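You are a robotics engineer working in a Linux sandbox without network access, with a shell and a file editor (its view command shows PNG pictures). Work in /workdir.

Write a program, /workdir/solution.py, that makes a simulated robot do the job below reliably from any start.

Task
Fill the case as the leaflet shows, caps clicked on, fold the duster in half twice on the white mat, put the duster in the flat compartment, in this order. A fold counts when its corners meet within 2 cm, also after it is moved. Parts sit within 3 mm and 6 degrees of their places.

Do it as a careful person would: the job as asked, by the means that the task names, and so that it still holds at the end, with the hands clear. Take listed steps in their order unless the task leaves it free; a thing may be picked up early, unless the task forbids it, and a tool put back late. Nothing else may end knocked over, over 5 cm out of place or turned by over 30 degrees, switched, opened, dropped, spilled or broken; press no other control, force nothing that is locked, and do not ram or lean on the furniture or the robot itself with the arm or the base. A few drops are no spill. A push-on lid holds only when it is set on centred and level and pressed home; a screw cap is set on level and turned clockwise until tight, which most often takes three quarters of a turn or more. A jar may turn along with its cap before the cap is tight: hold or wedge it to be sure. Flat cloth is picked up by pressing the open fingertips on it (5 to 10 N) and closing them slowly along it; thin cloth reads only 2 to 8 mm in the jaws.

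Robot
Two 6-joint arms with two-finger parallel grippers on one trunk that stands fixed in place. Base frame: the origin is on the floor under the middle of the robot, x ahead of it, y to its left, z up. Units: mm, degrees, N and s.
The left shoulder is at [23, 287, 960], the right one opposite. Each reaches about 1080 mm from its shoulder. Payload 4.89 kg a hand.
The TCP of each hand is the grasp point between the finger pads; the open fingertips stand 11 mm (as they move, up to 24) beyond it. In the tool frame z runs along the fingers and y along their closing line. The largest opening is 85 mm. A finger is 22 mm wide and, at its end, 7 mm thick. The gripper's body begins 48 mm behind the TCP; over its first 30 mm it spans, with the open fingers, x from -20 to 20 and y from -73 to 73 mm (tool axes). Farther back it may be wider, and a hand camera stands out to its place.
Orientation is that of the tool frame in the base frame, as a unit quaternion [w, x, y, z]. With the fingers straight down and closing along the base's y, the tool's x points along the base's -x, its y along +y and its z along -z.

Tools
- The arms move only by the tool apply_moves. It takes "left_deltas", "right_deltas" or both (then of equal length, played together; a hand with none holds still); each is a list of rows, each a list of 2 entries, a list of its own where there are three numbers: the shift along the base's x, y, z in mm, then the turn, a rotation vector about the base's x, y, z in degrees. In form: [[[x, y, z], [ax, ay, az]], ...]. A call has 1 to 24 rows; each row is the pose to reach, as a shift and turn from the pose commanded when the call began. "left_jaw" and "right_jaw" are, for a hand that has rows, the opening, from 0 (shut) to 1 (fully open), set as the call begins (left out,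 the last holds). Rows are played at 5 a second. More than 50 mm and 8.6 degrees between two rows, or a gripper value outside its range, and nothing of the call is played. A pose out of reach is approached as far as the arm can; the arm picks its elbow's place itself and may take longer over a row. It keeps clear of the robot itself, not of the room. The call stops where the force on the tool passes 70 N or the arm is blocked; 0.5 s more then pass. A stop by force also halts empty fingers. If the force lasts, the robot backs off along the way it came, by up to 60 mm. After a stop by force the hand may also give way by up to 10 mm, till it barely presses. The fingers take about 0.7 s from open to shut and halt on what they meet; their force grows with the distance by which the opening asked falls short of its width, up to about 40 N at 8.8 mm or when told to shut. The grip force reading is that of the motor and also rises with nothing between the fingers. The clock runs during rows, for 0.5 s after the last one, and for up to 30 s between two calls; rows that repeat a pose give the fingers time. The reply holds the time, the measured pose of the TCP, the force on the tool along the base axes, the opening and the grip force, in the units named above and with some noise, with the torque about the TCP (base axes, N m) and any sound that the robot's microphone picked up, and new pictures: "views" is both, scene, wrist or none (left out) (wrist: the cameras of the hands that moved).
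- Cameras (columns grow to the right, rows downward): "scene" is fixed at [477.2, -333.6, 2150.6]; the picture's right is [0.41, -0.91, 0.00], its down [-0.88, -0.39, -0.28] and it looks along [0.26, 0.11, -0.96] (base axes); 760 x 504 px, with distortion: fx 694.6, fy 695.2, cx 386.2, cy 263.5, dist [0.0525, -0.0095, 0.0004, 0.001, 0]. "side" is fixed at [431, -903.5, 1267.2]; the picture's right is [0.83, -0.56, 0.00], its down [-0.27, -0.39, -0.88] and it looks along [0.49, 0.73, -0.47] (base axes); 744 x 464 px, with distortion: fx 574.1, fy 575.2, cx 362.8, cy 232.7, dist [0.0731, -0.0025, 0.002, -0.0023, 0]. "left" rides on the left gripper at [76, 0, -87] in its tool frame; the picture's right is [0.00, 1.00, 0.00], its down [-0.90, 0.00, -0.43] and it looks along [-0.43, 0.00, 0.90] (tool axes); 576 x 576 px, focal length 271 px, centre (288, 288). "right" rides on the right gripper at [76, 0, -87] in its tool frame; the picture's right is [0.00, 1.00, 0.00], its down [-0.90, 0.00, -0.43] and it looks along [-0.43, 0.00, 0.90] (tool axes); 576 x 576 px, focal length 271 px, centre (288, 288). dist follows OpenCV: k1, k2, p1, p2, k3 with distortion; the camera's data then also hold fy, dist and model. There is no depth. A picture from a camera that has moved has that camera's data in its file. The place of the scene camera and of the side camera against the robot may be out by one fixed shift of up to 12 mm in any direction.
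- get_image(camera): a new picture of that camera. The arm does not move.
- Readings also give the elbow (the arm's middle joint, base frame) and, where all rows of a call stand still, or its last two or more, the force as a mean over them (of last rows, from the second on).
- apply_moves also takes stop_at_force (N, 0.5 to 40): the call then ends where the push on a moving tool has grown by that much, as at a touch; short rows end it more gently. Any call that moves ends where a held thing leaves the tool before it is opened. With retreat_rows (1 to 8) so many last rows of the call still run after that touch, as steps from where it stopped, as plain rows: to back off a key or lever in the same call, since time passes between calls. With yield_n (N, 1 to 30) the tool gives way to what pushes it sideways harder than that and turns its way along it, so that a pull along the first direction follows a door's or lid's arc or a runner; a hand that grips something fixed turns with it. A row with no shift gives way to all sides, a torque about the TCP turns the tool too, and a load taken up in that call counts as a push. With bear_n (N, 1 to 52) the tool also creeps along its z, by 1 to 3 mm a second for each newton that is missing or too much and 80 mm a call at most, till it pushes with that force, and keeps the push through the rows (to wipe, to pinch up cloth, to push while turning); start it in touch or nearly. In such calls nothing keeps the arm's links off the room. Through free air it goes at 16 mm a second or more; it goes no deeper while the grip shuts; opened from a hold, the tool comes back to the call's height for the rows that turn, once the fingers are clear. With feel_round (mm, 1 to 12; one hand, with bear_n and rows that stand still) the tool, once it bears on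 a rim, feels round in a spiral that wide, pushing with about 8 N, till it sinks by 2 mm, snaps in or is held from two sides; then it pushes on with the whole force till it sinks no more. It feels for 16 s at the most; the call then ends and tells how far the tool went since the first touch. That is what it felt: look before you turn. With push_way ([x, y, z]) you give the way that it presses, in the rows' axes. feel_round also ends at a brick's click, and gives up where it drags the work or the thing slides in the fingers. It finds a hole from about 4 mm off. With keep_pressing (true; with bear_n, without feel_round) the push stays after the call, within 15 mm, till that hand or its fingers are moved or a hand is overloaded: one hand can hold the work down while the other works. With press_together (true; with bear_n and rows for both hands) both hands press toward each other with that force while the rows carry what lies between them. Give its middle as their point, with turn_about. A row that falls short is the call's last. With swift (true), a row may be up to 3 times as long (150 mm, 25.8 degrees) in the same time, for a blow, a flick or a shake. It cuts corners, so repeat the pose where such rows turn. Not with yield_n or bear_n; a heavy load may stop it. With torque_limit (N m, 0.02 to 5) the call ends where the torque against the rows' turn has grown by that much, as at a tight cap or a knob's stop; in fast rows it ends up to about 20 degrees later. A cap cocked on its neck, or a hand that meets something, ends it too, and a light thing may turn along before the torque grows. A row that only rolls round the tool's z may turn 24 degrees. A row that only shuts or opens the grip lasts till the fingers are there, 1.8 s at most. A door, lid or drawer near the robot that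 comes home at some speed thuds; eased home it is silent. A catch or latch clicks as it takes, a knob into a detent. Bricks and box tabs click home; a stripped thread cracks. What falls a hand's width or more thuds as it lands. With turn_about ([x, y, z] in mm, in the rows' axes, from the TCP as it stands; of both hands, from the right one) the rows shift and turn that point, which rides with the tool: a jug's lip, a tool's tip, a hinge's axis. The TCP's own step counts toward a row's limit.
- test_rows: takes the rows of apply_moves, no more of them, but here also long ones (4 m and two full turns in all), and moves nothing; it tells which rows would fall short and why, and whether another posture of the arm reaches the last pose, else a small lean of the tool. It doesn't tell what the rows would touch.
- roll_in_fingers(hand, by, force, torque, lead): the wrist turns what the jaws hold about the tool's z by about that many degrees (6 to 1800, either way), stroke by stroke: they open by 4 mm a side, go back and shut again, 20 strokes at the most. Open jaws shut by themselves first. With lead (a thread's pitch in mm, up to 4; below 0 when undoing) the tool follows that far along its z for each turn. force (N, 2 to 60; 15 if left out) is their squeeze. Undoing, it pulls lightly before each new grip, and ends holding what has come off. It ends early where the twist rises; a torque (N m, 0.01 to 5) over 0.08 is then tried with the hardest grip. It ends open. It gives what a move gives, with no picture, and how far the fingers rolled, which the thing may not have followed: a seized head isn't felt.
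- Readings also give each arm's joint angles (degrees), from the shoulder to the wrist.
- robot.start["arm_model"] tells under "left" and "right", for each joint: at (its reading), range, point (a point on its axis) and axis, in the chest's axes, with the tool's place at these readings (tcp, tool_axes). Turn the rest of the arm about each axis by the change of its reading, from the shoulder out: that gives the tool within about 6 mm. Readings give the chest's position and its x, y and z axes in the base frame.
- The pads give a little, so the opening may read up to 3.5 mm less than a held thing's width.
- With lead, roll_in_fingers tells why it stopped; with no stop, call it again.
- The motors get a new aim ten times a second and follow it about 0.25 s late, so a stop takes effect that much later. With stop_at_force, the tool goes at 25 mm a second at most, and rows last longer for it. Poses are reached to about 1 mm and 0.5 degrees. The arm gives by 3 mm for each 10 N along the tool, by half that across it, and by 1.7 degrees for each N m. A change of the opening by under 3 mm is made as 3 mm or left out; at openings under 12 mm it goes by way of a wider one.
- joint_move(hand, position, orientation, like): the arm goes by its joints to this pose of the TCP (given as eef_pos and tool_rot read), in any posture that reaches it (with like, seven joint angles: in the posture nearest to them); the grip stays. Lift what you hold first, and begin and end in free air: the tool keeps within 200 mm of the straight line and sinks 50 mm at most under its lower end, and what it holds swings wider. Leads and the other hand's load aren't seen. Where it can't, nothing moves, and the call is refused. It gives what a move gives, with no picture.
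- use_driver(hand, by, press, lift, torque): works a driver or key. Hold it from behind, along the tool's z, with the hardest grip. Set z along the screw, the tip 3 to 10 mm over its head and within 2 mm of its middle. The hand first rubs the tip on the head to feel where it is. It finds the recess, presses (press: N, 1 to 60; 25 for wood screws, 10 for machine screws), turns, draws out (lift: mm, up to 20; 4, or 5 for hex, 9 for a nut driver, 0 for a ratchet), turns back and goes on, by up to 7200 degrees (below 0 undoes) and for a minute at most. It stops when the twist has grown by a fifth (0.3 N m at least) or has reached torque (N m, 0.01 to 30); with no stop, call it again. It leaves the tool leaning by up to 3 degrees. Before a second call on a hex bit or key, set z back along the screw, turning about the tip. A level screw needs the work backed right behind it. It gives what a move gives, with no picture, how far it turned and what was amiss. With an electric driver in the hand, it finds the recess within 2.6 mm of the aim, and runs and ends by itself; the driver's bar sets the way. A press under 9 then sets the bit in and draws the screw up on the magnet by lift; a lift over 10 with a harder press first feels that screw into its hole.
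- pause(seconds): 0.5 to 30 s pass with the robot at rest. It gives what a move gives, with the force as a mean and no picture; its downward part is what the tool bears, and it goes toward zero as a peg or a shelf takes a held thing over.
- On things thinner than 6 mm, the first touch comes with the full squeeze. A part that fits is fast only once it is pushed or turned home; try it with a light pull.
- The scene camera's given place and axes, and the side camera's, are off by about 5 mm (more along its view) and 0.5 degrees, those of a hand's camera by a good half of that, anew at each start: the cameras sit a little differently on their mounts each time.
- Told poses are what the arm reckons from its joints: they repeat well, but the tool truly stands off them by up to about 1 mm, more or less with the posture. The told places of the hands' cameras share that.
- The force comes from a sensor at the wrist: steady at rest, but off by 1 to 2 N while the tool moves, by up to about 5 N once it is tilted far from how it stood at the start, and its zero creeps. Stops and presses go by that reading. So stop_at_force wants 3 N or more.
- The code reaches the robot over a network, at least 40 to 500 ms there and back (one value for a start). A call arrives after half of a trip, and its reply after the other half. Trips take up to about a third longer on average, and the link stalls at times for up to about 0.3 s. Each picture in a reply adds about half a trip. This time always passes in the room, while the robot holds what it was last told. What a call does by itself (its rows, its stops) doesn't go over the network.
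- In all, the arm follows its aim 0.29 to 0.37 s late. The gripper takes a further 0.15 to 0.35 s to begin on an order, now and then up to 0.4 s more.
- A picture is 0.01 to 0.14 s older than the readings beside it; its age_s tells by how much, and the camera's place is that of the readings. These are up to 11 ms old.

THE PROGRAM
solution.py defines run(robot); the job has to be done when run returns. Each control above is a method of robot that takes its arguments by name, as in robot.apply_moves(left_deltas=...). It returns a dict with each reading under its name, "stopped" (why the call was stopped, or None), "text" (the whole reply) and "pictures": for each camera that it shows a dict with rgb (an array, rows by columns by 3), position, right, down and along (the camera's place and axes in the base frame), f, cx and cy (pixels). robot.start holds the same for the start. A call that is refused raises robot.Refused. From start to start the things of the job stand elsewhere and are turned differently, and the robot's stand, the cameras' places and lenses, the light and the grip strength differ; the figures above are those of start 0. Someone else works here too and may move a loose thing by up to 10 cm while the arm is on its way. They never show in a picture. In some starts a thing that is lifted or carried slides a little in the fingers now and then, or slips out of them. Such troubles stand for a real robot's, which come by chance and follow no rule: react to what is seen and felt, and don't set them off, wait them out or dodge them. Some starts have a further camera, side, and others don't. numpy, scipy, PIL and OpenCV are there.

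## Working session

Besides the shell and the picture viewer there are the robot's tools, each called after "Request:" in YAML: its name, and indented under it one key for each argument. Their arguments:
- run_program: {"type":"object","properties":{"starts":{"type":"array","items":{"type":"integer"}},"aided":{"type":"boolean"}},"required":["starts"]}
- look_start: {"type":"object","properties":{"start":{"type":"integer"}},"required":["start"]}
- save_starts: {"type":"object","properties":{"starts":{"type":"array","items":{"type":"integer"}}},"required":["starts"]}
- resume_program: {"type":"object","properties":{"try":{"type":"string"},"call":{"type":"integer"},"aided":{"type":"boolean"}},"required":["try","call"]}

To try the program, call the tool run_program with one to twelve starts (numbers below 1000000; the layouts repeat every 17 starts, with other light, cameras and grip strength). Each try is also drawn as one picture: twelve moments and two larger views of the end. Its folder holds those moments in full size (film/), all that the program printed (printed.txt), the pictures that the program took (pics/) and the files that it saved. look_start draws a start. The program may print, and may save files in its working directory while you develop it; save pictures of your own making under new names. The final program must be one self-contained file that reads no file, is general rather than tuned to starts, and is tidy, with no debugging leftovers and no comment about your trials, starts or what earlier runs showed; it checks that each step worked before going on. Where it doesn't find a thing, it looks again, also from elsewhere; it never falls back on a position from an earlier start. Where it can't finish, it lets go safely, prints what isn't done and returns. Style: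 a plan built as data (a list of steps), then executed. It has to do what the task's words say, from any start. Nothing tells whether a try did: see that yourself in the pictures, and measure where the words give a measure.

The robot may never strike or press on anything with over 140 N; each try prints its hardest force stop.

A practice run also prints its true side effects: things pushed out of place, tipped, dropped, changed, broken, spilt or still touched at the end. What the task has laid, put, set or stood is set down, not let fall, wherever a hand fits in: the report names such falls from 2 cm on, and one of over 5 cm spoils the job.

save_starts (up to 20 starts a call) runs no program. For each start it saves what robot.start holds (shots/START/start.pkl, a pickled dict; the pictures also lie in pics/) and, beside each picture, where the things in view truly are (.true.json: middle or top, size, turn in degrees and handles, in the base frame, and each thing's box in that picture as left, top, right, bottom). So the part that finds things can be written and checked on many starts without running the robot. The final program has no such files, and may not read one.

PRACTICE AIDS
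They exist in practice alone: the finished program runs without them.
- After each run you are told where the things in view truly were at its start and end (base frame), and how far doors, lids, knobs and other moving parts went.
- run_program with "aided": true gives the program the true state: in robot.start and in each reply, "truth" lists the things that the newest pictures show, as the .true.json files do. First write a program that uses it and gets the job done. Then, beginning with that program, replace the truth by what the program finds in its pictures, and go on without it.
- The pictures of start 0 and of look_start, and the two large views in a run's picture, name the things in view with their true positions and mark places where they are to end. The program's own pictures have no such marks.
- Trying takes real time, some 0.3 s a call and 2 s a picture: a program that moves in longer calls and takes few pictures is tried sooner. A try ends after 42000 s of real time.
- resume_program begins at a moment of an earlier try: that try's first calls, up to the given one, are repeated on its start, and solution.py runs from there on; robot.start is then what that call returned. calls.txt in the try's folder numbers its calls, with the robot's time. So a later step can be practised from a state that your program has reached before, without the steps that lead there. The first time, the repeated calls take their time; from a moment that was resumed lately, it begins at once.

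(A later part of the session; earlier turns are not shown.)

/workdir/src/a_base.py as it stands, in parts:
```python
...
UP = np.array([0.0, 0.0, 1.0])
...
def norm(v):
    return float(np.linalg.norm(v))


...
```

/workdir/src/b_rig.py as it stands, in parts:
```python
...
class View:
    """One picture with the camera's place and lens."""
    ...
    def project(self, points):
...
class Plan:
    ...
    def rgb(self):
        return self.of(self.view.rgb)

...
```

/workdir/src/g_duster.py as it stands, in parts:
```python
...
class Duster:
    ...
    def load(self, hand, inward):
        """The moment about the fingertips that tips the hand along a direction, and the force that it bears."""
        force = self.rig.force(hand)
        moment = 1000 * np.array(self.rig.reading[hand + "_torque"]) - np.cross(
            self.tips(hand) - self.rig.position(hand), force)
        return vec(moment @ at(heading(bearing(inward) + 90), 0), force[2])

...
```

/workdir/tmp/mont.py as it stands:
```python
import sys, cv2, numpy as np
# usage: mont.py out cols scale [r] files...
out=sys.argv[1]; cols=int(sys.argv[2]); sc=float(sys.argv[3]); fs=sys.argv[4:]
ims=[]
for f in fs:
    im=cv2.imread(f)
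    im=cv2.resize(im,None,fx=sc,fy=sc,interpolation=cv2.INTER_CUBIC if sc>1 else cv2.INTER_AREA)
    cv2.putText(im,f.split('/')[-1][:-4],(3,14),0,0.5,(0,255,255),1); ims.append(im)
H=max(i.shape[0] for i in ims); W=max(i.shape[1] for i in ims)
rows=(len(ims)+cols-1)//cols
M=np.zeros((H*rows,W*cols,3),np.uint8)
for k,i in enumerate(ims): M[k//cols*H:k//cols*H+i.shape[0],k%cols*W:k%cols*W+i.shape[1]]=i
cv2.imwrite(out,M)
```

```bash
cd /workdir; cat src/f_outline.py src/z_plan.py exp/dev.py exp/x_cloth.py exp/lib2.py build.sh; cat tmp/sum.py
```

```text
# ---------------------------------------------------------------- the duster's outline

SIDE = 270.0  # side of the duster
CELL = SIDE / 14  # the height of the smallest pleat that it forms


def purple_mask(plan):
    rgb = cv2.GaussianBlur(plan.rgb, (0, 0), 0.8)
    grey = rgb.min(-1)
    white = np.median(rgb[plan.seen & (grey >= np.percentile(grey[plan.seen], 93))], axis=0)
    r, g, b = np.moveaxis(rgb * (200 / np.maximum(white, 1)), -1, 0)
    mask = (((r + b) / 2 - g) > 0.16 * (g + 25)) & (r > 0.97 * g) & (b > 1.08 * g) & (r < 1.25 * b)
    return cv2.morphologyEx((mask & plan.seen).astype(np.uint8), cv2.MORPH_CLOSE, np.ones((3, 3)))


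def fit_line(points):
    """A point on the line through the points, and its direction from the first to the last."""
    middle = points.mean(0)
    along = np.linalg.svd(points - middle, full_matrices=False)[2][0]
    return middle, along * np.sign(along @ (points[-1] - points[0]))


def meet(first, second):
    return first[0] + first[1] * cross2(second[0] - first[0], second[1]) / (cross2(first[1], second[1]) + 1e-9)


class Outline:
    """The duster's silhouette on the table, counter-clockwise in steps of 1 mm."""

    def __init__(self, plan):
        self.plan = plan
        contours, _ = cv2.findContours(purple_mask(plan), cv2.RETR_EXTERNAL, cv2.CHAIN_APPROX_NONE)
        largest = max(contours, key=cv2.contourArea, default=None)
        if largest is None or cv2.contourArea(largest) * plan.scale ** 2 < 2500:
            raise Trouble("the duster is not in view")
        hidden = cv2.dilate((~plan.seen).astype(np.uint8), np.ones((7, 7)))
        self.whole = not hidden[largest[:, 0, 1], largest[:, 0, 0]].any()
        points = plan.place(largest[:, 0])
        if cross2(points, np.roll(points, -1, 0)).sum() < 0:
            points = points[::-1]
        points = np.mean([np.roll(points, k, 0) for k in (-2, -1, 0, 1, 2)], axis=0)
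        loop = np.vstack([points, points[:1]])
        run = np.concatenate([[0], np.cumsum(np.linalg.norm(np.diff(loop, axis=0), axis=1))])
        self.points = np.column_stack([np.interp(np.arange(0, run[-1]), run, loop[:, k]) for k in (0, 1)])
        moments = cv2.moments(self.points.astype(np.float32))
        self.cover = moments["m00"] / SIDE ** 2
        self.middle = vec(moments["m10"], moments["m01"]) / moments["m00"]

    def point(self, index):
        return self.points[index % len(self.points)]

    def depth(self, place):
        """How far inside the outline a place lies."""
        return cv2.pointPolygonTest(self.points.astype(np.float32), tuple(map(float, place)), True)

    def nearest(self, place):
        return int(np.linalg.norm(self.points - place, axis=1).argmin())

    def ear(self):
        """The corner of the enclosing square that is missing most, and the place on the fold that cuts it off."""
        frames = [np.array([heading(angle), heading(angle + 90)]) for angle in range(90)]
        frame = min(frames, key=lambda frame: np.sum(np.ptp(self.points @ frame.T, axis=0) ** 4))
        local = self.points @ frame.T
        corners = [np.where(far, local.max(0), local.min(0)) @ frame for far in itertools.product((0, 1), repeat=2)]
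        corner = min(corners, key=self.depth)
        return corner, self.point(self.nearest(corner) + np.arange(-12, 13)).mean(0)

    def corners(self):
        """The corners of the four-sided shape that fits the outline, counter-clockwise from the near right."""
        box = cv2.boxPoints(cv2.minAreaRect(self.points.astype(np.float32))).astype(float)
        box = np.array(sorted(box, key=lambda corner: bearing(corner - self.middle)))
        marks = [self.nearest(corner) for corner in box]
        sides = []
        for first, last in zip(marks, np.roll(marks, -1)):
            length = max((last - first) % len(self.points), 20)
            sides.append(fit_line(self.point(first + np.arange(length // 10, length - length // 10))))
        return np.array([meet(sides[i - 1], sides[i]) for i in range(4)])

    def misfit(self, length, width):
        """By how many millimetres the outline misses an oblong of this size, at its worst."""
        corners = self.corners()
        sides = np.linalg.norm(corners - np.roll(corners, 1, 0), axis=1)
        sizes = min(np.abs(sides - np.roll([length, width] * 2, k)).max() for k in (0, 1))
        gaps = [abs(self.depth(corner)) for corner in corners]
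        lacking = (length * width - self.cover * SIDE ** 2) / (length + width)
        return max(sizes, *gaps, lacking, 99 * (not self.whole))


class Dangle:
    """The lowest end of the hanging duster, carved out of space by pictures from several sides."""

    def __init__(self, views, top):
        points = top + np.mgrid[-120:121:2.5, -120:121:2.5, -410:-90:2.5].reshape(3, -1).T
        for view in views:
            mask = cv2.dilate((colours(view)["purple"] > 0.4) * view.free, np.ones((5, 5)))
            column, row = np.clip(view.project(points).round().astype(int), 0, len(mask) - 1).T
            points = points[mask[row, column] > 0]
        self.hold = None
        if len(points) < 200:
            return
        above = points[:, 2] - np.sort(points[:, 2])[3]
        self.end = points[above < 5].mean(0)
        slab = points[(np.abs(above - 18) < 6) & (np.linalg.norm(points - self.end, axis=1) < 50)]
        self.hold = slab.mean(0)
        sights = np.array([bearing(self.hold - view.position) for view in views])
        widths = np.ptp(slab[:, :2] @ heading(sights + 90), axis=0) - 7
        bearings = np.arange(-90, 90, 5)
        shares = np.abs(np.sin(np.radians(bearings[:, None] - sights)))
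        sizes = np.clip(shares @ widths / (shares ** 2).sum(1), 20, 55)
        self.bearing = bearings[((shares * sizes[:, None] - widths) ** 2).sum(1).argmin()]  # of the end's face
        self.widths = widths
        self.length = norm(top - self.end)


# ---------------------------------------------------------------- the job

PLAN = [
    ("find the case", "bench", "locate_case"),
    ("find the parts", "bench", "survey"),
    ("put the tube in", "bench", "seat", "tube"),
    ("put the bottle in", "bench", "seat", "bottle"),
    ("put the blower in", "bench", "seat", "blower"),
    ("put the blue eyepiece in", "bench", "seat", "blue eyepiece"),
    ("put the yellow eyepiece in", "bench", "seat", "yellow eyepiece"),
    ("put the red eyepiece in", "bench", "seat", "red eyepiece"),
    ("cap the bottle", "bench", "cap", "teal cap", "bottle"),
    ("cap the tube", "bench", "cap", "green cap", "tube"),
    ("cap the blue eyepiece", "bench", "cap", "white cap", "blue eyepiece"),
    ("cap the yellow eyepiece", "bench", "cap", "white cap", "yellow eyepiece"),
    ("cap the red eyepiece", "bench", "cap", "white cap", "red eyepiece"),
]


def run(robot):
    rig = Rig(robot)
    bench = Bench(rig)
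    workers = {"bench": bench}
    for index, (_, worker, action, *arguments) in enumerate(PLAN):
        try:
            getattr(workers[worker], action)(*arguments)
        except (Trouble, robot.Refused) as trouble:
            print(f"Stopped, since {trouble}. Not done:", "; ".join(step[0] for step in PLAN[index:]))
            break
    else:
        print("Done.")
    if bench.carried:
        bench.put_back()
    rig.travel(PARKED, LEVEL + 100)


# ================================================================ dev hooks (not part of the final program)
import time, pickle, os, traceback, sys
np.set_printoptions(suppress=True)
T0=time.time(); DEV={'n':0,'truth':None,'img':0}
def P(*a):
    with open('log.txt','a') as f: print(*a,file=f)
def thing(name):
    r=[t for t in (DEV['truth'] or []) if t['name']==name]
    return r[0] if r else None
def true_corners():
    d=thing('duster'); return None if d is None else np.array(d['own_corners'])
_init=Rig.__init__
def _rinit(s,robot):
    if 'arm_model' not in robot.start:
        st=pickle.load(open('/workdir/shots/1/start.pkl','rb')); robot.start['arm_model']=st['arm_model']
    DEV['truth']=robot.start.get('truth'); _init(s,robot)
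Rig.__init__=_rinit
_call=Rig.call
def _c(s,control,**a):
    r=_call(s,control,**a); DEV['n']+=1
    if r.get('truth'): DEV['truth']=r['truth']
    fr=[f.name for f in traceback.extract_stack()[:-1] if f.name not in('move','go','shift','stay','travel','view','run','<module>','follow','_c','wrapped','_run_module_as_main','_run_code','snap')][-2:]
    hs=[h for h in HANDS if h+'_deltas' in a or a.get('hand')==h]
    ex=[l for l in r['text'].split('\n') if not l.startswith(('left_','right_','chest','t:','left joints','right joints')) and l.strip() and control!='get_image']
    d=thing('duster') if DEV.get('cloth') else None
    P('#%d t=%.0f r=%.0f'%(DEV['n'],s.reading['t'],time.time()-T0),'/'.join(fr),control if control!='apply_moves' else '',*['%s%s F%s g%.1f/%.0f'%(h[0],s.position(h),s.force(h).round(0).astype(int),s.gap(h),s.reading[h+'_gripper_force']) for h in hs],
      '' if d is None else ('%s '%str(np.array(d['own_corners']).astype(int).tolist()).replace(' ','') if DEV['cloth']>1 or control=='get_image' else '')+'%.2f z%d'%(d['lies_open'],d['top_z']),' | '.join(ex).replace('stopped in row','STOP').replace('; the commanded pose','#').split('#')[0].replace('the force on the tool changed by as much as was asked','force')[:500])
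    return r
Rig.call=_c
NAMES={'red eyepiece':'red eyepiece','yellow eyepiece':'yellow eyepiece','blue eyepiece':'blue eyepiece','brass extender tube':'tube','lens fluid bottle':'bottle','orange dust blower':'blower','white eye cap':'white cap','green tube cap':'green cap','teal bottle cap':'teal cap'}
def tr(name): return [(t['centre'],t['tilt']) for t in (DEV['truth'] or []) if NAMES.get(t['name'])==name]
def spy(owner,name,after=None):
    f=owner[name] if isinstance(owner,dict) else getattr(owner,name)
    def wrapped(*a,**k):
        if after is None: P('=====',name,[x for x in a[1:] if isinstance(x,(str,int,float))])
        r=f(*a,**k)
        if after: P('  >>',name,after(r,*a))
        return r
    if isinstance(owner,dict): owner[name]=wrapped
    else: setattr(owner,name,wrapped)
spy(Bench,'seat'); spy(Bench,'cap'); spy(Bench,'survey'); spy(Bench,'put_back'); spy(Bench,'press')
spy(Bench,'plan_hold',lambda r,*a:np.round(r))
spy(Bench,'lower',lambda r,*a:round(r,1))
spy(Bench,'shows',lambda r,s,n,*a:(r,tr(n)))
spy(Bench,'follow_case',lambda r,s:(s.case.middle.round(1),round(s.case.yaw,2)))
spy(Bench,'notice',lambda r,s,v:(len(r),len(s.loose),sum(s.left.values()),'WRONG' if DEV['truth'] and any(tr(n) and min(norm(np.array(c[:2])-p) for c,_ in tr(n))>10 for n,p in s.loose) else '',' '.join('%s%s'%(n[:3]+n[-3:],p.round().astype(int).tolist()) for n,p in s.loose)))
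spy(globals(),'fit_part',lambda r,v,n,f:(n,r.round(1),(r-f[:2]).round(1),min([(np.array(c[:2])-r).round(1).tolist() for c,_ in tr(n)],key=norm,default=None)))
spy(globals(),'fit_mount',lambda r,s,*a:(r[0].round(2),r[1].round(1),round(r[2],2),[len(d) for _,d in s]))
if 1:
    _oi=Outline.__init__
    def _o(s,plan,*a,**k):
        name='o%03d'%DEV['n']; C=true_corners()
        im=np.clip(plan.rgb[:,:,::-1]*(215/np.percentile(plan.rgb,97)),0,255).astype(np.uint8).copy()
        pickle.dump(dict(rgb=plan.rgb.astype(np.uint8),seen=plan.seen,origin=plan.origin,scale=plan.scale,true=C),open(name+'.pkl','wb'))
        try: _oi(s,plan,*a,**k)
        except Trouble: cv2.imwrite(name+'.png',im); raise
        cv2.polylines(im,[plan.cell(s.points).round().astype(np.int32)],True,(0,255,0),1)
        if C is not None:
            for i,c in enumerate(C): cv2.circle(im,tuple(plan.cell(c).round().astype(int).tolist()),4,(0,0,255),-1 if c[2]<747 else 1)
        im=np.ascontiguousarray(im.transpose(1,0,2)[::-1,::-1]); H,W=im.shape[:2]
        cv2.putText(im,'cover %.2f %s'%(s.cover,'' if s.whole else 'cut'),(200,90),0,0.9,(0,255,255),2)
        cv2.imwrite(name+'.png',im[60:-60,20:-80]); P('OUTLINE',name,'cover %.3f'%s.cover,'whole',s.whole,'ear %.0f'%norm(np.subtract(*s.ear())),*quad(s))
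    Outline.__init__=_o
    for _n in ('lay_triangle','unroll','stroke','halve','quarter','stow','lay_halves'): spy(Duster,_n)
    spy(Duster,'pinch',lambda r,s,g,*a:(r,' '.join('%s%.1f/%.0f(rise %.1f lean %.0f)'%(h[0].upper(),s.rig.gap(h),s.rig.reading[h+'_gripper_force'],g[h].rise,np.degrees(np.arccos(min(1,-g[h].upright.apply(UP)[2])))) for h in g)))
    _di=Dangle.__init__
    def _d(s,views,top):
        name='o%03d'%DEV['n']; C=true_corners(); pickle.dump(dict(views=[v.__dict__ for v in views],top=top,true=C),open('d%03d.pkl'%DEV['n'],'wb'))
        ims=[v.rgb[:,:,::-1].copy() for v in views]
        try:
            _di(s,views,top)
            if s.hold is None: return P('DANGLE none')
            for v,im in zip(views,ims):
                cv2.circle(im,tuple(v.project(s.hold).round().astype(int).tolist()),2,(0,255,0),-1)
                cv2.line(im,*[tuple(v.project(s.hold+at(heading(s.bearing)*k,0)).round().astype(int).tolist()) for k in (-22,22)],(0,255,255),1)
            P('DANGLE',name,'len %.0f'%s.length,'end',(s.end-top).round(),'hold',(s.hold-s.end).round(),'bearing',s.bearing,'widths',s.widths.round(),'' if C is None else 'true %d %s'%(np.linalg.norm(C-s.end,axis=1).argmin(),(C[np.linalg.norm(C-s.end,axis=1).argmin()]-s.end).round()))
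        finally:
            cuts=[]
            for v,im in zip(views,ims):
                for c in ([] if C is None else C): cv2.circle(im,tuple(v.project(c).round().astype(int).tolist()),3,(0,0,255),1)
                x=int(np.clip(v.project(top-UP*300)[0],97,479)); cuts.append(im[:520,x-97:x+97][::-1,::-1])
            cv2.imwrite(name+'.png',np.hstack(cuts))
    Dangle.__init__=_d
    spy(Duster,'catch',lambda r,s,h,d:(r,'%s%.1f/%.0f'%(h[0].upper(),s.rig.gap(h),s.rig.reading[h+'_gripper_force']),None if true_corners() is None else min((s.rig.rotation(h).inv().apply(c-s.rig.position(h)).round().tolist() for c in true_corners()),key=norm)))
    spy(Duster,'pluck',lambda r,s,o:(r,'L%.1f/%.0f'%(s.rig.gap(LEFT),s.rig.reading['left_gripper_force'])))
    spy(Outline,'misfit',lambda r,*a:round(r,1))
    def quad(s):
        if s.cover<0.2: return []
        Q=s.corners(); C=true_corners(); out=['\n  QUAD sides',[round(norm(Q[i]-Q[i-1])) for i in (1,2,3,0)],'gaps',[round(np.linalg.norm(s.points-q,axis=1).min()) for q in Q]]
        if C is not None:
            D=sorted(round(norm(a-b)) for a,b in itertools.combinations(C,2))
            out+=['TRUE d',D if D[0]<45 else '',str([(C[i]-at(Q[np.linalg.norm(Q-C[i,:2],axis=1).argmin()],742)).round().astype(int).tolist() for i in range(4)]).replace(' ','')]
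        return out
def cloth_setup(robot):
    rig=Rig(robot); DEV['cloth']=1; b=Bench(rig)
    c=thing('eyepiece case'); m=thing('white mat')
    if c is None or m is None:
        rig.call('get_image',camera='scene'); c=thing('eyepiece case'); m=thing('white mat')
    b.case=Case(c['centre'][:2],c['yaw']+90)
    b.tops={n:BED+KINDS[n].height+3 for n in HOLES}
    d=Duster(rig,b); d.mat=np.array(m['top'][:2])
    return rig,b,d

ROUNDS=3; FLAT=18
def run(robot):
    rig,b,d=cloth_setup(robot); DEV['cloth']=2; tops=b.tops; b.tops={}
    try:
        b.locate_case(); d.locate_mat(); b.tops=tops
        P('MAT',d.mat,thing('white mat')['top'])
        d.spread(); d.halve(); d.quarter(); d.stow()
    except Trouble as e: P('TROUBLE',e)
def variant():
    q=open('/workdir/exp/queue').read().strip().split('\n'); open('/workdir/exp/queue','w').write('\n'.join(q[1:])); P('NOTE',q[0]); return eval('dict(%s)'%q[0])
MOUNTS={(740,200):[0.94,-0.85,7.59,0.07,-0.24,-0.09],(790,300):[0.68,-1.47,7.06,0.16,-0.25,-0.09],(440,50):[2.46,1.22,3.17,-0.04,-0.08,-0.05]}
def setup(robot):
    rig,b,d=cloth_setup(robot); DEV['cloth']=2
    rig.mounts[LEFT]=np.array(MOUNTS.get(tuple(d.mat.round().astype(int).tolist()),[0,0,4,0,0,0]),float)
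    return rig,b,d
def tilted(way,angle):
    "fingertips swing towards way"
    return Rotation.from_rotvec(at(heading(bearing(way)-90),0)*angle,degrees=True)
def run(robot):
    try: run1(robot)
    except Trouble as e: P('TROUBLE',e)
#!/bin/bash
# ./build.sh            -> clean program ; ./build.sh exp/x.py -> with dev hooks (+ experiment overriding run)
cd /workdir
if [ -z "$1" ]; then cat src/*.py > solution.py; else cat src/*.py exp/dev.py "$@" > solution.py; fi
python3 -c "exec(compile(open('solution.py').read(),'solution.py','exec'))" && wc -l solution.py; date
import sys,re,glob,os,subprocess
fs=[]
for r in sys.argv[1:]:
  for d in sorted(glob.glob('/workdir/runs/%s*'%r)):
    print('==',d.split('/')[-1]); out=''; big=False
    for l in open(d+'/log.txt'):
        l=l.rstrip()
        if l.startswith('OUTLINE'):
            w=l.split(); big=float(w[3])>0.85 or folded if 'folded' in dir() else float(w[3])>0.85; out+=' [%s %.2f]'%(w[1],float(w[3]))
        elif 'QUAD' in l and big: out+=re.sub(r', ',',',l.replace('  QUAD sides','').replace('TRUE d ',''))
        elif l.startswith('====='):
            n=l.split()[1]
            if n in('open_by_edge','lay_triangle','halve','quarter','stow','unfold'): out+='\n'+n; folded=n in('halve','quarter','stow')
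            elif n!='drape': out+=' '+n
        elif '>> scoop' in l:
            m=re.search(r"\((\w+), '(\w)\w+', ([\d.]+)",l); out+=' %s%s%s'%(m[2].upper(),m[3],'' if m[1]=='True' else '!')
        elif l.startswith('DANGLE') or '>> catch' in l or '>> pluck' in l: out+=('\n  ' if l[0]=='D' else '\n' if 'pluck' in l else ' ')+re.sub(r' +',' ',l.replace('DANGLE','').replace('>>','').replace('.0','').replace('. ',' ').replace('.]',']'))
        elif '>> pinch' in l: out+=' '+re.sub(r"[(']True, '|'\)|rise |lean ",'',l.split('pinch')[1]).strip()
        elif '>> misfit' in l and big: out+=' mis'+l.split()[-1]
        elif 'TROUB' in l or l.startswith('NOTE'): out+='\n'+l
        elif l.startswith('#') and ('STOP' in l and not re.search(r'hand\): force$',l) or 'would' in l or 'short' in l): out+=' <<%s %s>>'%(l.split()[0],l[l.find('STOP'):][:90])
    print(out); folded=False
    fs+=sorted(glob.glob(d+'/o*.png'))[-int(os.environ.get('N',99)):]
if os.environ.get('N')!='0': subprocess.run(['python3','/workdir/tmp/mont.py','/workdir/tmp/m.png',os.environ.get('C','7'),os.environ.get('S','0.4')]+fs)
```

```bash
cd /workdir; cat src/c_set.py src/e_bench.py
```

```text
# ---------------------------------------------------------------- the set and its case

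@dataclass
class Kind:
    """One sort of part. All are round and stand upright; heights count from the foot."""
    radius: float
    height: float
    grip: float  # height of the finger pads' hold; 0 is as low as the table allows
    marks: list  # rings that give it away: (colours, height, inner and outer radius, share that will do)
    edges: list  # circles that show sharply: (height, radius, degrees to each side of the camera)
    count: int = 1


def eyepiece(colour):
    marks = [(colour, 62, 11.5, 14.5, 1), ("lens", 61, 0, 8, 0.9), (f"{colour} lens dark", 44, 13, 17, 0.8)]
    return Kind(18.5, 62, 46, marks, [(62, 14.9, 180), (62, 11.1, 180)])


def cap(colour, radius, count=1):
    marks = [(colour, 14, 0, radius / 2, 1), (colour, 14, radius - 4, radius - 1.5, 1),
             ("table", 7, radius + 6, radius + 10, 0.9), (f"not {colour}", 7, radius + 4, radius + 8, 1)]
    return Kind(radius, 14, 0, marks, [(14, radius - 0.1, 180)], count)


KINDS = {
    "blower": Kind(22.5, 102, 42, [("orange", 18, 10, 16, 1), ("orange", 43, 15, 22, 1), ("orange", 66, 11, 17, 1)],
                   [(71.5, 5.5, 80)]),
    "red eyepiece": eyepiece("red"),
    "yellow eyepiece": eyepiece("yellow"),
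    "blue eyepiece": eyepiece("blue"),
    "tube": Kind(19.5, 78, 56, [("yellow white", 78, 16.5, 19, 1), ("yellow", 78, 16.5, 19, 0.6),
                                ("table teal white", 76, 0, 11, 0.9)], [(78, 19.1, 180), (78, 15.9, 180)]),
    "bottle": Kind(13, 80, 48, [("white", 80, 0, 7.5, 1), ("not white", 80, 10, 15, 0.35), ("teal", 30, 0, 15, 0.3),
                                ("teal white", 25, 0, 11, 0.9), ("teal white", 55, 0, 11, 0.9),
                                ("table teal", 52, 10, 12.5, 0.5), ("not white", 10, 17, 23, 0.75)],
                   [(80, 8, 180), (65, 8.2, 70), (44, 12.7, 70)]),
    "green cap": cap("green", 22.5),
    "white cap": cap("white", 19, 3),
    "teal cap": cap("teal", 11),
}
BULB = (43.0, vec(22.8, 22.8, 35.6))  # the blower's bulb: height of its middle, and its half axes
TABLE = 740.0
WALL = TABLE + 24  # top of the case
RIM = TABLE + 22  # top of the block with the holes
BED = TABLE + 5  # floor of the holes and of the compartment
MAT = 336.0
CASE = vec(324, 198)
PITCH = 62.0
# Places in the case's own axes: from its middle towards the holes, and to the left of that.
DOTS = {"red": vec(34.5, PITCH), "yellow": vec(34.5, 0), "blue": vec(34.5, -PITCH)}
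HOLES = {"red eyepiece": vec(60.5, PITCH), "yellow eyepiece": vec(60.5, 0), "blue eyepiece": vec(60.5, -PITCH),
         "blower": vec(125.5, PITCH), "bottle": vec(125.5, 0), "tube": vec(125.5, -PITCH)}
OVERLAP = 11.0  # how far a cap reaches down over its part
COMPARTMENT = vec(-65.5, 0)
HOLLOW = vec(182, 188)  # size of the compartment


class Case:
    def __init__(self, middle, yaw):
        self.middle, self.yaw = np.asarray(middle, float), float(yaw)

    @classmethod
    def through(cls, dots):
        """The case whose dots lie at the given places."""
        names = [name for name in DOTS if name in dots]
        case = cls((0, 0), wrap(bearing(dots[names[0]] - dots[names[-1]]) - 90))
        return cls(np.mean([dots[name] - case.place(DOTS[name]) for name in names], axis=0), case.yaw)

    def place(self, local):
        local = np.asarray(local, float)
        return self.middle + local[..., :1] * heading(self.yaw) + local[..., 1:] * heading(self.yaw + 90)

    def local(self, places):
        return (np.asarray(places, float)[..., :2] - self.middle) @ np.column_stack(
            [heading(self.yaw), heading(self.yaw + 90)])


# ---------------------------------------------------------------- filling the case

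LEVEL = TABLE + 150  # at this height the empty hand passes over every part
WORKSPACE = (vec(750, -100), vec(600, 800))  # middle and half size of what the arms can reach
YARD = (vec(20, -230), vec(350, 340))  # the same for where parts may stand, in the case's axes
SURVEY = [(-10, -240, 320), (150, -240, 280), (-110, -130, 230), (170, -100, 230), (-80, -390, 230),
          (170, -390, 230), (40, -260, 200), (-170, 20, 260)]
PARKED = {LEFT: (vec(330, 620, 1080), tool(20)), RIGHT: (vec(300, -680, 1080), tool(-30))}
DOWN = [0, 0, -1]


def fingertips(gap):
    """How far the fingertips stand beyond the TCP at an opening."""
    return float(np.sqrt(57.5 ** 2 - (gap / 2 - 5.7) ** 2) - 33)


def hand_shape(gap):
    """The hand as balls (x, y, z, radius) in the tool frame."""
    half, tip = gap / 2, fingertips(gap)
    finger = [(8, half + 3.5, tip - 3, 3.5), (8, half + 4, tip - 13, 4), (8, half + 5, tip - 24, 5),
              (7, half + 7, tip - 35, 7), (8, half + 16, tip - 47, 8), (8, half + 25, tip - 51, 8),
              (8, 58, -68, 10), (10, 12, -58, 10)]
    balls = [(x * i, y * side, z, r) for x, y, z, r in finger for i in (-1, 0, 1) for side in (-1, 1)]
    balls += [(0, 0, z, 42) for z in (-110, -150, -190)] + [(81, 0, -98, 27), (55, 0, -115, 22)]
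    return np.array(balls, float)


class Bench:
    """Moves the parts from the table into the case, with the right hand."""

    def __init__(self, rig):
        self.rig = rig
        self.case = None
        self.loose = []  # (kind's name, place) of what is known to stand on the table
        self.left = {name: kind.count for name, kind in KINDS.items()}
        self.tops = {}  # height reached by each part in the case, cap included
        self.carried = None  # (kind's name, pose at which it was taken)

    # ---- where things are

    def hover(self, position, rotation, level=LEVEL, **options):
        above = at(position, level)
        goal = (above, self.rig.arms[RIGHT].eased(above, rotation, 8))
        return self.rig.travel({RIGHT: goal}, min(level, LEVEL + 40), dwell=1, **options)

    def sight_dots(self, place, height, swing=0.0, beyond=0.0, half=190):
        """(view, dot pixels) with the hand above a place."""
        radial = self.rig.arms[RIGHT].radial(place)
        self.hover(place + heading(radial) * beyond, tool(radial + swing), TABLE + height)
        view = self.rig.view(RIGHT)
        return view, find_dots(view, place, half)

    def locate_case(self):
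        """Find the case, and by its dots how the hand camera sits."""
        rig = self.rig
        rig.travel({LEFT: PARKED[LEFT]}, LEVEL + 100)
        guesses = guess_case(rig.view("scene"), *WORKSPACE)[:1]
        for attempt in range(8):
            if not guesses:
                rig.travel({RIGHT: PARKED[RIGHT]}, LEVEL + 100)
                guesses = guess_case(rig.view("scene"), *WORKSPACE) + [vec(x, -120) for x in (480, 680, 880)]
            sightings = [self.sight_dots(guesses.pop(0) + DOTS["yellow"], 320, half=260)]
            if len(sightings[0][1]) < 3:
                continue
            rough = case_from(*sightings[0])
            middle = rough.place(DOTS["yellow"])
            sightings += [self.sight_dots(middle, *pose) for pose in ((160, -70, -15), (150, 0, 40), (160, 70, -15))]
            mount, pose, misfit = fit_mount(sightings, dot_errors, [*rough.middle, rough.yaw])
            self.case = Case(pose[:2], pose[2])
            if misfit < 2.5 and all(dots for _, dots in sightings):
                rig.mounts[RIGHT] = mount
                return
            guesses.insert(0, self.case.middle)
        raise Trouble("the case was not found")

    def follow_case(self):
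        """Measure the case anew, from elsewhere if need be."""
        view, middle = self.rig.view(RIGHT), self.case.place(DOTS["yellow"])
        dots, level = find_dots(view, middle, 150), self.rig.position(RIGHT)[2] - TABLE
        for height, beyond in ((max(level, 170), -20), (260, -30), (320, 50), (320, -110)):
            if not dots:
                view, dots = self.sight_dots(middle, height, beyond=beyond, half=260)
        if not dots:
            raise Trouble("the case is no longer in sight")
        self.case = case_from(view, dots)

    def notice(self, view):
        """Bring the list of loose parts up to date with a picture; returns those that it shows."""
        masks, shown = colours(view), []
        for name in self.tops:
            view.hide(envelope(name, at(self.case.place(HOLES[name]), BED)))
        reach = 0.95 * (view.position[2] - TABLE)
        for name in (name for name in KINDS if self.left[name]):
            plan, score, seen = likeness(view, masks, name, at(view.position, TABLE), reach)
            places = plan.places()
            local = self.case.local(places)
            seen &= np.linalg.norm(places - view.position[:2], axis=2) < reach
            score *= seen & (np.abs(local) > CASE / 2 + 5).any(2) & (np.abs(local - YARD[0]) < YARD[1]).all(2)
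            known = [place for other, place in self.loose if other == name]
            found = [place for likely, place in plan.peaks(score, 0.3, 36, 8)
                     if likely > 0.62 or any(norm(place - old) < 12 for old in known)][:self.left[name]]
            hidden = [old for old in known if all(norm(old - place) > 30 for place in found)
                      and not (seen & (np.linalg.norm(places - old, axis=2) < 6)).sum() > 24]
            self.loose = [entry for entry in self.loose if entry[0] != name]
            self.loose += [(name, place) for place in (found + hidden)[:self.left[name]]]
            for place in found:
                view.hide(envelope(name, at(place, TABLE)))
                shown.append((name, place))
        return shown

    def survey(self, wanted=None):
        """Look over the table from one place after another, until the wanted part (or all) is known."""
        for x, y, height in SURVEY:
            self.hover(self.case.place((x, y)), tool(0), TABLE + height, jaw=JAW_MAX)
            self.notice(self.rig.view(RIGHT))
            names = [name for name, _ in self.loose]
            if wanted in names or len(names) == sum(self.left.values()):
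                return
        if wanted:
            raise Trouble(f"no {wanted} stands on the table")

    def shows(self, name, hole, floor):
        """Whether the hand's camera finds a part at its place in the case."""
        view, foot = self.rig.view(RIGHT), at(self.case.place(HOLES[hole]), floor)
        _, score, _ = likeness(view, colours(view), name, foot, 40)
        return score[18:23, 18:23].max() > 0.3 and norm(fit_part(view, name, foot) - foot[:2]) < 2.6

    # ---- how the hand fits in

    def columns(self, skip):
        """Everything that stands, but for the thing at `skip`, as rows of (x, y, radius, top)."""
        things = [(name, place, TABLE + KINDS[name].height) for name, place in self.loose]
        things += [(name, self.case.place(HOLES[name]), top) for name, top in self.tops.items()]
        rows = [(0, 0, 0, 0)]
        for name, place, top in things:
            if norm(place - skip) > 12:
                rows += [(*place, 22.5, top - 34), (*place, 5, top)] if name == "blower" else \
                    [(*place, KINDS[name].radius + 2, top)]
        return np.array(rows, float)

    def clearance(self, position, rotation, gap, target):
        """Least distance of the hand from the other parts, the case and whatever stands behind them."""
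        shape = hand_shape(gap)
        balls = position + rotation.apply(shape[:, :3])
        columns = self.columns(target)
        aside = np.linalg.norm(balls[:, None, :2] - columns[:, :2], axis=2) - columns[:, 2]
        parts = np.hypot(np.maximum(aside, 0), np.maximum(balls[:, 2:] - columns[:, 3], 0)).min(1)
        local = self.case.local(balls)
        outside = np.linalg.norm(np.maximum(np.abs(local) - CASE / 2, 0), axis=1)
        inside = np.maximum(HOLLOW / 2 - np.abs(local - COMPARTMENT), 0).min(1)
        case = np.hypot(outside + inside, np.maximum(balls[:, 2] - WALL, 0))
        limit = max(target[0] + 38, self.case.middle[0] + CASE[0] / 2)
        leaflet = limit + 0.33 * (balls[:, 2] - TABLE) - balls[:, 0]
        return float((np.minimum(np.minimum(parts, case), leaflet) - shape[:, 3]).min())

    def hold_pose(self, name, foot, yaw, lean):
        """Tool pose that holds a part whose foot is at the given point."""
        kind, rotation = KINDS[name], tool(yaw, lean)
        tip = fingertips(2 * kind.radius)
        if kind.grip:
            return foot + UP * kind.grip - rotation.apply(UP) * (tip - 13), rotation
        sine = np.sin(np.radians(lean))
        tips = foot + at(heading(yaw) * 9 * sine, 2 + 11 * abs(sine))
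        return tips - rotation.apply(UP) * tip, rotation

    def best_yaw(self, name, foot, lean, gap):
        """(cost, yaw) of the best way to have the hand round a part at this lean."""
        arm, options = self.rig.arms[RIGHT], [(np.inf, 0)]
        for swing in range(-96, 97, 8):
            yaw = arm.radial(foot) + swing
            pose = self.hold_pose(name, foot, yaw, lean)
            if arm.slack(*pose) > 12:
                room = self.clearance(*pose, gap, foot[:2])
                options.append((abs(swing) / 12 + 3 * max(12 - room, 0) + 20 * max(3 - room, 0), yaw))
        return min(options)

    def plan_hold(self, name, source, target):
        """One lean, with a yaw for taking the part and a yaw for setting it down."""
        width = 2 * KINDS[name].radius
        options = []
        for lean in (lean for lean in range(-40, 50, 4) if name != "blower" or abs(lean) >= 28):
            (take, first), (put, second) = (self.best_yaw(name, foot, lean, width + extra)
                                            for foot, extra in ((source, 14), (target, 9)))
            options.append((take + put + abs(lean) / 2, lean, first, second))
        cost, lean, first, second = min(options)
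        if cost == np.inf:
            raise Trouble(f"the {name} is out of reach")
        return lean, first, second

    # ---- moving parts

    def lower(self, position, rotation, by_feel, **options):
        """Go down to a pose, the last millimetres by feel; returns by how much the hand stays above it."""
        if not self.rig.go(RIGHT, position + UP * by_feel, rotation, step=32, dwell=1, **options):
            self.rig.go(RIGHT, position, rotation, stop_at_force=8)
        return self.rig.position(RIGHT)[2] - position[2]

    def holds(self, name):
        """Whether the part is in the jaws; the blower's rubber gives."""
        squeeze = 2 * KINDS[name].radius - self.rig.gap(RIGHT)
        return -2.5 < squeeze < (17 if name == "blower" else 8) and self.rig.reading["right_gripper_force"] > 10

    def let_go(self, name):
        self.rig.stay([RIGHT], jaw=2 * KINDS[name].radius + 9)
        self.carried = None
        self.hover(self.rig.position(RIGHT), self.rig.rotation(RIGHT), LEVEL + 15, step=35)

    def put_back(self):
        """Stand the part in the hand where it was taken from."""
        name, (position, rotation) = self.carried
        self.hover(position, rotation, position[2] + 125)
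        self.lower(position - UP * 8, rotation, 30)
        self.let_go(name)

    def take(self, name, target):
        """Pick a part up; returns the lean and the yaw at which to set it down on the target, or None."""
        rig, kind = self.rig, KINDS[name]
        if name not in dict(self.loose):
            self.survey(name)
        place = dict(self.loose)[name]
        lean, yaw, last_yaw = self.plan_hold(name, at(place, TABLE), target)
        self.hover(*self.hold_pose(name, at(place, TABLE), yaw, lean), LEVEL + 15 * (kind.height > 70), jaw=JAW_MAX)
        view = rig.view(RIGHT)
        near = [seen for other, seen in self.notice(view) if other == name and norm(seen - place) < 20]
        if not near:
            self.loose = [entry for entry in self.loose if entry[1] is not place]
            return None
        place, opening = fit_part(view, name, at(near[0], TABLE)), 2 * kind.radius + 14
        if self.clearance(*self.hold_pose(name, at(place, TABLE), yaw, lean), opening, place) < 3:
            lean, yaw, last_yaw = self.plan_hold(name, at(place, TABLE), target)
            self.hover(*self.hold_pose(name, at(place, TABLE), yaw, lean), LEVEL + 15)
        position, rotation = self.hold_pose(name, at(place, TABLE), yaw, lean)
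        if self.lower(position, rotation, min(kind.height - kind.grip, 30) + 16, jaw=opening) < 3:
            rig.stay([RIGHT], jaw=0)
        self.loose = [entry for entry in self.loose if norm(entry[1] - place) > 20]
        if not self.holds(name):
            self.let_go(name)
            return None
        self.carried = (name, (position, rotation))
        return lean, last_yaw

    def aim(self, name, hole, floor, lean, yaw):
        """Carry the part above its place; returns the pose that has it home, or None if it was lost."""
        for _ in range(3):
            position, rotation = self.hold_pose(name, at(self.case.place(HOLES[hole]), floor), yaw, lean)
            level = max(position[2] - floor + BED + 114, LEVEL)
            self.hover(position, rotation, level)
            if not self.holds(name):
                return None
            self.follow_case()
            foot = at(self.case.place(HOLES[hole]), floor)
            if norm(self.hold_pose(name, foot, yaw, lean)[0] - position) < 8:
                break
        position, rotation = self.hold_pose(name, foot, yaw, lean)
        if norm(self.rig.position(RIGHT)[:2] - position[:2]) > 10:
            self.hover(position, rotation, level)
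        return (position, rotation) if self.holds(name) else None

    def bring(self, name, hole, floor, depth):
        """Fetch a part and lower it until it has gone `depth` mm into or over what takes it."""
        rig = self.rig
        for _ in range(7):
            hold = self.take(name, at(self.case.place(HOLES[hole]), floor))
            for search in (4, 6) if hold else ():
                pose = self.aim(name, hole, floor, *hold)
                if not pose:
                    break
                short = self.lower(pose[0] - UP * 6, pose[1], depth + 18) - 6
                if short > 2.5:
                    found = rig.stay([RIGHT], bear_n=16, feel_round=search, push_way=DOWN)
                    short = rig.position(RIGHT)[2] - pose[0][2] - (depth - 8 if found else 0)
                if short < 2.5 and self.holds(name):
                    return
            if self.carried and self.holds(name):
                self.put_back()
            self.carried = None
        raise Trouble(f"the {name} could not be brought to its place")

    def confirm(self, name, hole, floor):
        """Whether a part is seen at its place, if need be after a second look from elsewhere."""
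        if self.shows(name, hole, floor):
            return True
        place = self.case.place(HOLES[hole])
        self.hover(place - (25, 0), tool(self.rig.arms[RIGHT].radial(place)), LEVEL + 50, jaw=JAW_MAX)
        self.follow_case()
        return self.shows(name, hole, floor)

    def seat(self, name):
        """Stand a part in its hole."""
        for _ in range(3):
            self.bring(name, name, BED, RIM - BED)
            self.let_go(name)
            if self.confirm(name, name, BED):
                self.left[name] -= 1
                self.tops[name] = BED + KINDS[name].height
                return
        raise Trouble(f"the {name} does not sit in its hole")

    def press(self, hole, floor):
        """Push a cap home with the shut fingertips; returns whether it clicked or is down."""
        rig, snaps = self.rig, self.rig.snaps
        top = at(self.case.place(HOLES[hole]), floor + 14)
        for lean in range(0, 50, 4):
            yaw = rig.arms[RIGHT].radial(top)
            tips = top + at(heading(yaw) * 9 * bool(lean), 11 * np.sin(np.radians(lean)))
            rotation = tool(yaw, lean)
            position = tips - rotation.apply(UP) * TIP
            if rig.arms[RIGHT].slack(position, rotation) > 12:
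                break
        self.hover(position, rotation, LEVEL + 15, jaw=0)
        self.lower(position - UP * 4, rotation, 24)
        for force in (35, 52):
            if rig.snaps == snaps:
                rig.stay([RIGHT], bear_n=force, push_way=DOWN, dwell=5)
        down = rig.position(RIGHT)[2] - position[2] < 1
        self.hover(position, rotation, LEVEL + 15, step=35)
        return rig.snaps > snaps or down

    def cap(self, name, hole):
        """Set a cap on a part in the case and click it home."""
        rig, floor = self.rig, self.tops[hole] - OVERLAP
        for _ in range(3):
            snaps = rig.snaps
            self.bring(name, hole, floor, OVERLAP)
            if rig.snaps == snaps:
                rig.shift([RIGHT], UP * -10, step=3, dwell=1)
            self.let_go(name)
            if (rig.snaps > snaps or self.press(hole, floor)) and self.confirm(name, hole, floor):
                self.left[name] -= 1
                self.tops[hole] = floor + KINDS[name].height
                return
        raise Trouble(f"the {name} is not on")
```

```bash
cd /workdir; ls runs | tail -12; N=60 C=8 S=0.36 python3 tmp/sum.py 050_start14 | cut -c1-260 | head -60
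```

```text
047_start14
047_start3
047_start9
048_start0
048_start1
048_start14
049_start1
049_start14
049_start3
050_start1
050_start14
050_start3
== 050_start14
 [o022 0.19]
 pluck (True, 'L1.5/36')
   o034 len 283 end [ 7 -3 -283] hold [ 6 4 17] bearing 65 widths [ 8 21 42] true 1 [-3 -3 -4]  catch (True, 'R1.5/37', [14, -0, -9])
   o049 len 341 end [ 72 17 -333] hold [-1 2 17] bearing 80 widths [47 49 48] true 3 [-6 -1 -3]  catch (True, 'L1.5/36', [13, -0, -1])
lay_triangle unroll [o061 0.52] stroke [o068 0.78] stroke [o075 0.79] L2.0/12(-0.2 0)
 pluck (True, 'L2/12')
   o091 len 178 end [ 29 9 -175] hold [ -5 -12 17] bearing -90 widths [20 39 58] true 1 [ 6 2 -3]  catch (True, 'R2/37', [-3, -1, -1])
   o106 len 275 end [ -13 30 -273] hold [ 10 -14 16] bearing 65 widths [73 57 51] true 3 [-14 1 -3]  catch (True, 'L1.5/36', [10, -0, -7])
   o121 len 340 end [ 26 18 -338] hold [ 6 2 17] bearing -30 widths [50 41 30] true 1 [-1 -3 -3]  catch (True, 'R1.5/37', [8, 0, -11])
lay_triangle unroll [o133 0.44] stroke <<#137 STOP 5 (left hand): the force on the tool passed its limit at 84 N (the readings are from >> [o140 0.44] stroke [o147 0.36] stroke [o154 0.39] stroke
 pluck (True, 'L1.5/36')
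   o177 len 338 end [ 34 19 -336] hold [ 4 -1 17] bearing -85 widths [29 40 57] true 2 [-1 -2 -9]  catch (True, 'R1.5/37', [18, -0, -5]) <<#185 N>>
   o192 len 358 end [ 51 19 -354] hold [-4 1 17] bearing -35 widths [ 8 26 43] true 0 [-3 -1 -7]  catch (True, 'L1.5/37', [24, -0, 5])
lay_triangle unroll [o204 0.47] stroke [o211 0.29] stroke [o218 0.27] stroke [o225 0.26] stroke
TROUBLE the duster could not be spread out
```

View /workdir/tmp/m.png

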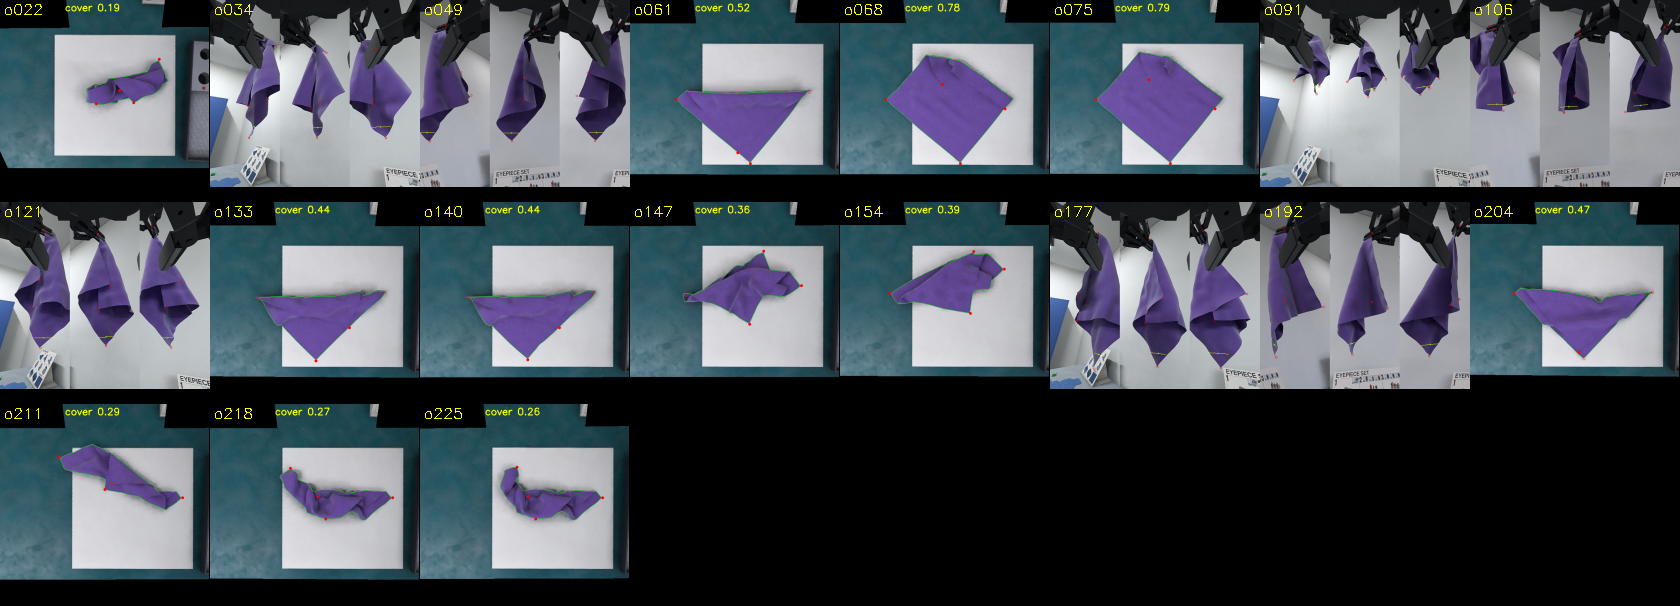

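```bash
cd /workdir; cat > tmp/hang.py <<'E'
import pickle,glob,numpy as np,cv2,sys
exec(open('/workdir/src/a_base.py').read()); exec(open('/workdir/src/b_rig.py').read())
np.set_printoptions(suppress=True,linewidth=200)
ims=[]
for f in sorted(glob.glob('/workdir/runs/0[45]*/d*.pkl')):
    d=pickle.load(open(f,'rb')); C=d['true']; top=d['top']
    if C is None: continue
    r=np.linalg.norm(C-top,axis=1); a=r.argmin()
    if r[a]>60: continue
    rel=[(C[(a+k)%4]-top) for k in range(4)]
    print(f[14:],'A',rel[0].round(),'B',rel[1].round(),'D',rel[3].round(),'C',rel[2].round(),'|BD| %.0f'%norm(rel[1]-rel[3]), 'rB %.0f rD %.0f'%(norm(rel[1]),norm(rel[3])))
    cuts=[]
    for vd in d['views']:
        v=View.__new__(View); v.__dict__=vd; im=v.rgb[:,:,::-1].copy()
        im=np.clip(im*(235/np.percentile(im,97)),0,255).astype(np.uint8)
        for k,col in ((1,(0,0,255)),(3,(0,255,0))): cv2.circle(im,tuple(v.project(C[(a+k)%4]).round().astype(int).tolist()),4,col,1)
        x=int(np.clip(v.project(top-UP*250)[0],110,466)); cuts.append(np.ascontiguousarray(im[60:500,x-110:x+110][::-1,::-1]))
    im=np.hstack(cuts); cv2.putText(im,f[14:],(5,430),0,0.6,(0,0,255),2); ims.append(im)
while len(ims)%3: ims.append(ims[0]*0)
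rows=[np.hstack(ims[i:i+3]) for i in range(0,len(ims),3)]
for k in range(0,len(rows),3): cv2.imwrite('/workdir/tmp/h%d.png'%(k//3),np.vstack(rows[k:k+3]))
print(len(ims))
E
python3 tmp/hang.py
```

```text
047_start3/d050.pkl A [-26. -16.  32.] B [ -53.  -51. -237.] D [  42.  -64. -203.] C [  54.   14. -331.] |BD| 102 rB 248 rD 217
047_start9/d050.pkl A [-13.  -5.   3.] B [ -35.  -80. -248.] D [ -24.   23. -267.] C [  44.   70. -371.] |BD| 105 rB 263 rD 269
048_start0/d034.pkl A [ 17. -32. -35.] B [ -53.    4. -230.] D [-37. -24. -85.] C [  45.    2. -257.] |BD| 149 rB 236 rD 96
048_start0/d049.pkl A [-6. -6. 23.] B [  54.  -35. -228.] D [ -53.  -41. -243.] C [  14.  -19. -357.] |BD| 108 rB 237 rD 252
048_start0/d116.pkl A [-18. -15.  20.] B [ -25.   25. -216.] D [ -40.  -40. -249.] C [  70.  -10. -350.] |BD| 74 rB 219 rD 256
048_start1/d034.pkl A [ 46.  18. -18.] B [  37.   12. -115.] D [ -39.  -15. -110.] C [  6. -46. -55.] |BD| 81 rB 122 rD 118
048_start1/d052.pkl A [ 29. -38.  -8.] B [ -35.  -29. -111.] D [ 39.   1. -96.] C [ 34.  -4. -92.] |BD| 81 rB 120 rD 103
048_start1/d070.pkl A [ 15. -24. -19.] B [ -59.   14. -166.] D [  14.  -13. -109.] C [  22.    8. -142.] |BD| 96 rB 177 rD 111
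048_start14/d034.pkl A [ -0. -14. -33.] B [ -19.   46. -207.] D [  58.   10. -174.] C [  24.  -60. -268.] |BD| 91 rB 213 rD 184
048_start14/d052.pkl A [-6.  2.  2.] B [  15.   -2. -248.] D [ -15.   -5. -215.] C [  26.   14. -340.] |BD| 45 rB 249 rD 216
050_start1/d049.pkl A [-12. -20.   1.] B [   3.  -59. -148.] D [ -18.   -7. -243.] C [  32.   45. -319.] |BD| 110 rB 160 rD 244
050_start1/d062.pkl A [-12. -20.   1.] B [   3.  -60. -149.] D [ -18.   -7. -243.] C [  32.   45. -318.] |BD| 110 rB 160 rD 243
050_start1/d075.pkl A [-12. -20.   2.] B [   3.  -60. -149.] D [ -18.   -7. -242.] C [  32.   44. -318.] |BD| 109 rB 161 rD 243
050_start1/d088.pkl A [-12. -20.   2.] B [   3.  -59. -149.] D [ -18.   -7. -242.] C [  32.   45. -318.] |BD| 109 rB 161 rD 243
050_start1/d101.pkl A [-12. -20.   2.] B [   2.  -59. -149.] D [ -18.   -7. -242.] C [  32.   45. -317.] |BD| 108 rB 161 rD 243
050_start1/d127.pkl A [ 11.  13. -15.] B [ -23.  -36. -187.] D [ -16.   14. -193.] C [  11.   22. -295.] |BD| 51 rB 192 rD 194
050_start1/d142.pkl A [-13. -43.  11.] B [  14.  -15. -232.] D [ -13.   -8. -219.] C [   9.   37. -336.] |BD| 31 rB 233 rD 220
050_start1/d155.pkl A [-14. -44.  11.] B [  14.  -16. -232.] D [ -14.  -10. -219.] C [   8.   36. -336.] |BD| 31 rB 233 rD 220
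050_start1/d211.pkl A [ 29. -39. -27.] B [  48.    5. -161.] D [  -8.   16. -175.] C [  30.   11. -242.] |BD| 59 rB 168 rD 176
050_start1/d226.pkl A [-13. -21.   5.] B [  60.  -34. -220.] D [ -18.   -6. -259.] C [   5.   10. -357.] |BD| 92 rB 230 rD 259
050_start1/d239.pkl A [-13. -21.   5.] B [  61.  -31. -220.] D [ -18.   -6. -259.] C [   3.    9. -357.] |BD| 92 rB 230 rD 260
050_start1/d252.pkl A [-13. -21.   5.] B [  60.  -32. -220.] D [ -18.   -6. -259.] C [   3.    9. -357.] |BD| 91 rB 230 rD 260
050_start1/d265.pkl A [-13. -21.   5.] B [  61.  -32. -220.] D [ -18.   -6. -259.] C [   3.    9. -357.] |BD| 92 rB 230 rD 259
050_start1/d278.pkl A [-12. -21.   4.] B [  62.  -31. -220.] D [ -17.   -6. -259.] C [   4.   10. -357.] |BD| 92 rB 230 rD 260
050_start14/d034.pkl A [ 25. -31. -29.] B [  -9.    6. -219.] D [  39.    8. -193.] C [   4.   -5. -288.] |BD| 55 rB 219 rD 197
050_start14/d049.pkl A [-27. -24.   9.] B [ -59.   17. -254.] D [ -51.   14. -200.] C [  66.   16. -336.] |BD| 55 rB 261 rD 207
050_start14/d106.pkl A [-22. -12.  -8.] B [ -27.   31. -276.] D [ -8. -13.  26.] C [ -47.   12. -243.] |BD| 306 rB 279 rD 30
050_start14/d121.pkl A [-30.   8.  14.] B [ -19.  -34. -200.] D [ -12.   11. -256.] C [  25.   15. -342.] |BD| 72 rB 203 rD 256
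050_start14/d177.pkl A [-31.  -6.  18.] B [ -25.    7. -250.] D [ -44.  -58. -208.] C [  33.   16. -345.] |BD| 80 rB 251 rD 220
050_start14/d192.pkl A [-23. -22.  11.] B [  40.  -37. -225.] D [ -49.  -40. -263.] C [  48.   17. -361.] |BD| 97 rB 231 rD 270
050_start3/d037.pkl A [ 13.   3. -57.] B [ -13.    1. -229.] D [  47.    4. -188.] C [  33.   -4. -292.] |BD| 73 rB 230 rD 194
050_start3/d052.pkl A [-19. -16.  18.] B [ -46.   15. -252.] D [  -3.  -31. -219.] C [   4.   59. -352.] |BD| 71 rB 257 rD 221
050_start3/d120.pkl A [-25. -17.   8.] B [ -78.  -38. -263.] D [  49.  -15. -221.] C [  31.  -10. -366.] |BD| 136 rB 277 rD 227
050_start3/d175.pkl A [-38.   6.  -5.] B [ -38.   10. -234.] D [   6.   37. -256.] C [   1.  -28. -356.] |BD| 56 rB 238 rD 259
050_start3/d190.pkl A [-13. -15.  24.] B [  -9.  -33. -241.] D [ -18.  -35. -221.] C [  45.   41. -359.] |BD| 22 rB 243 rD 224
36
```

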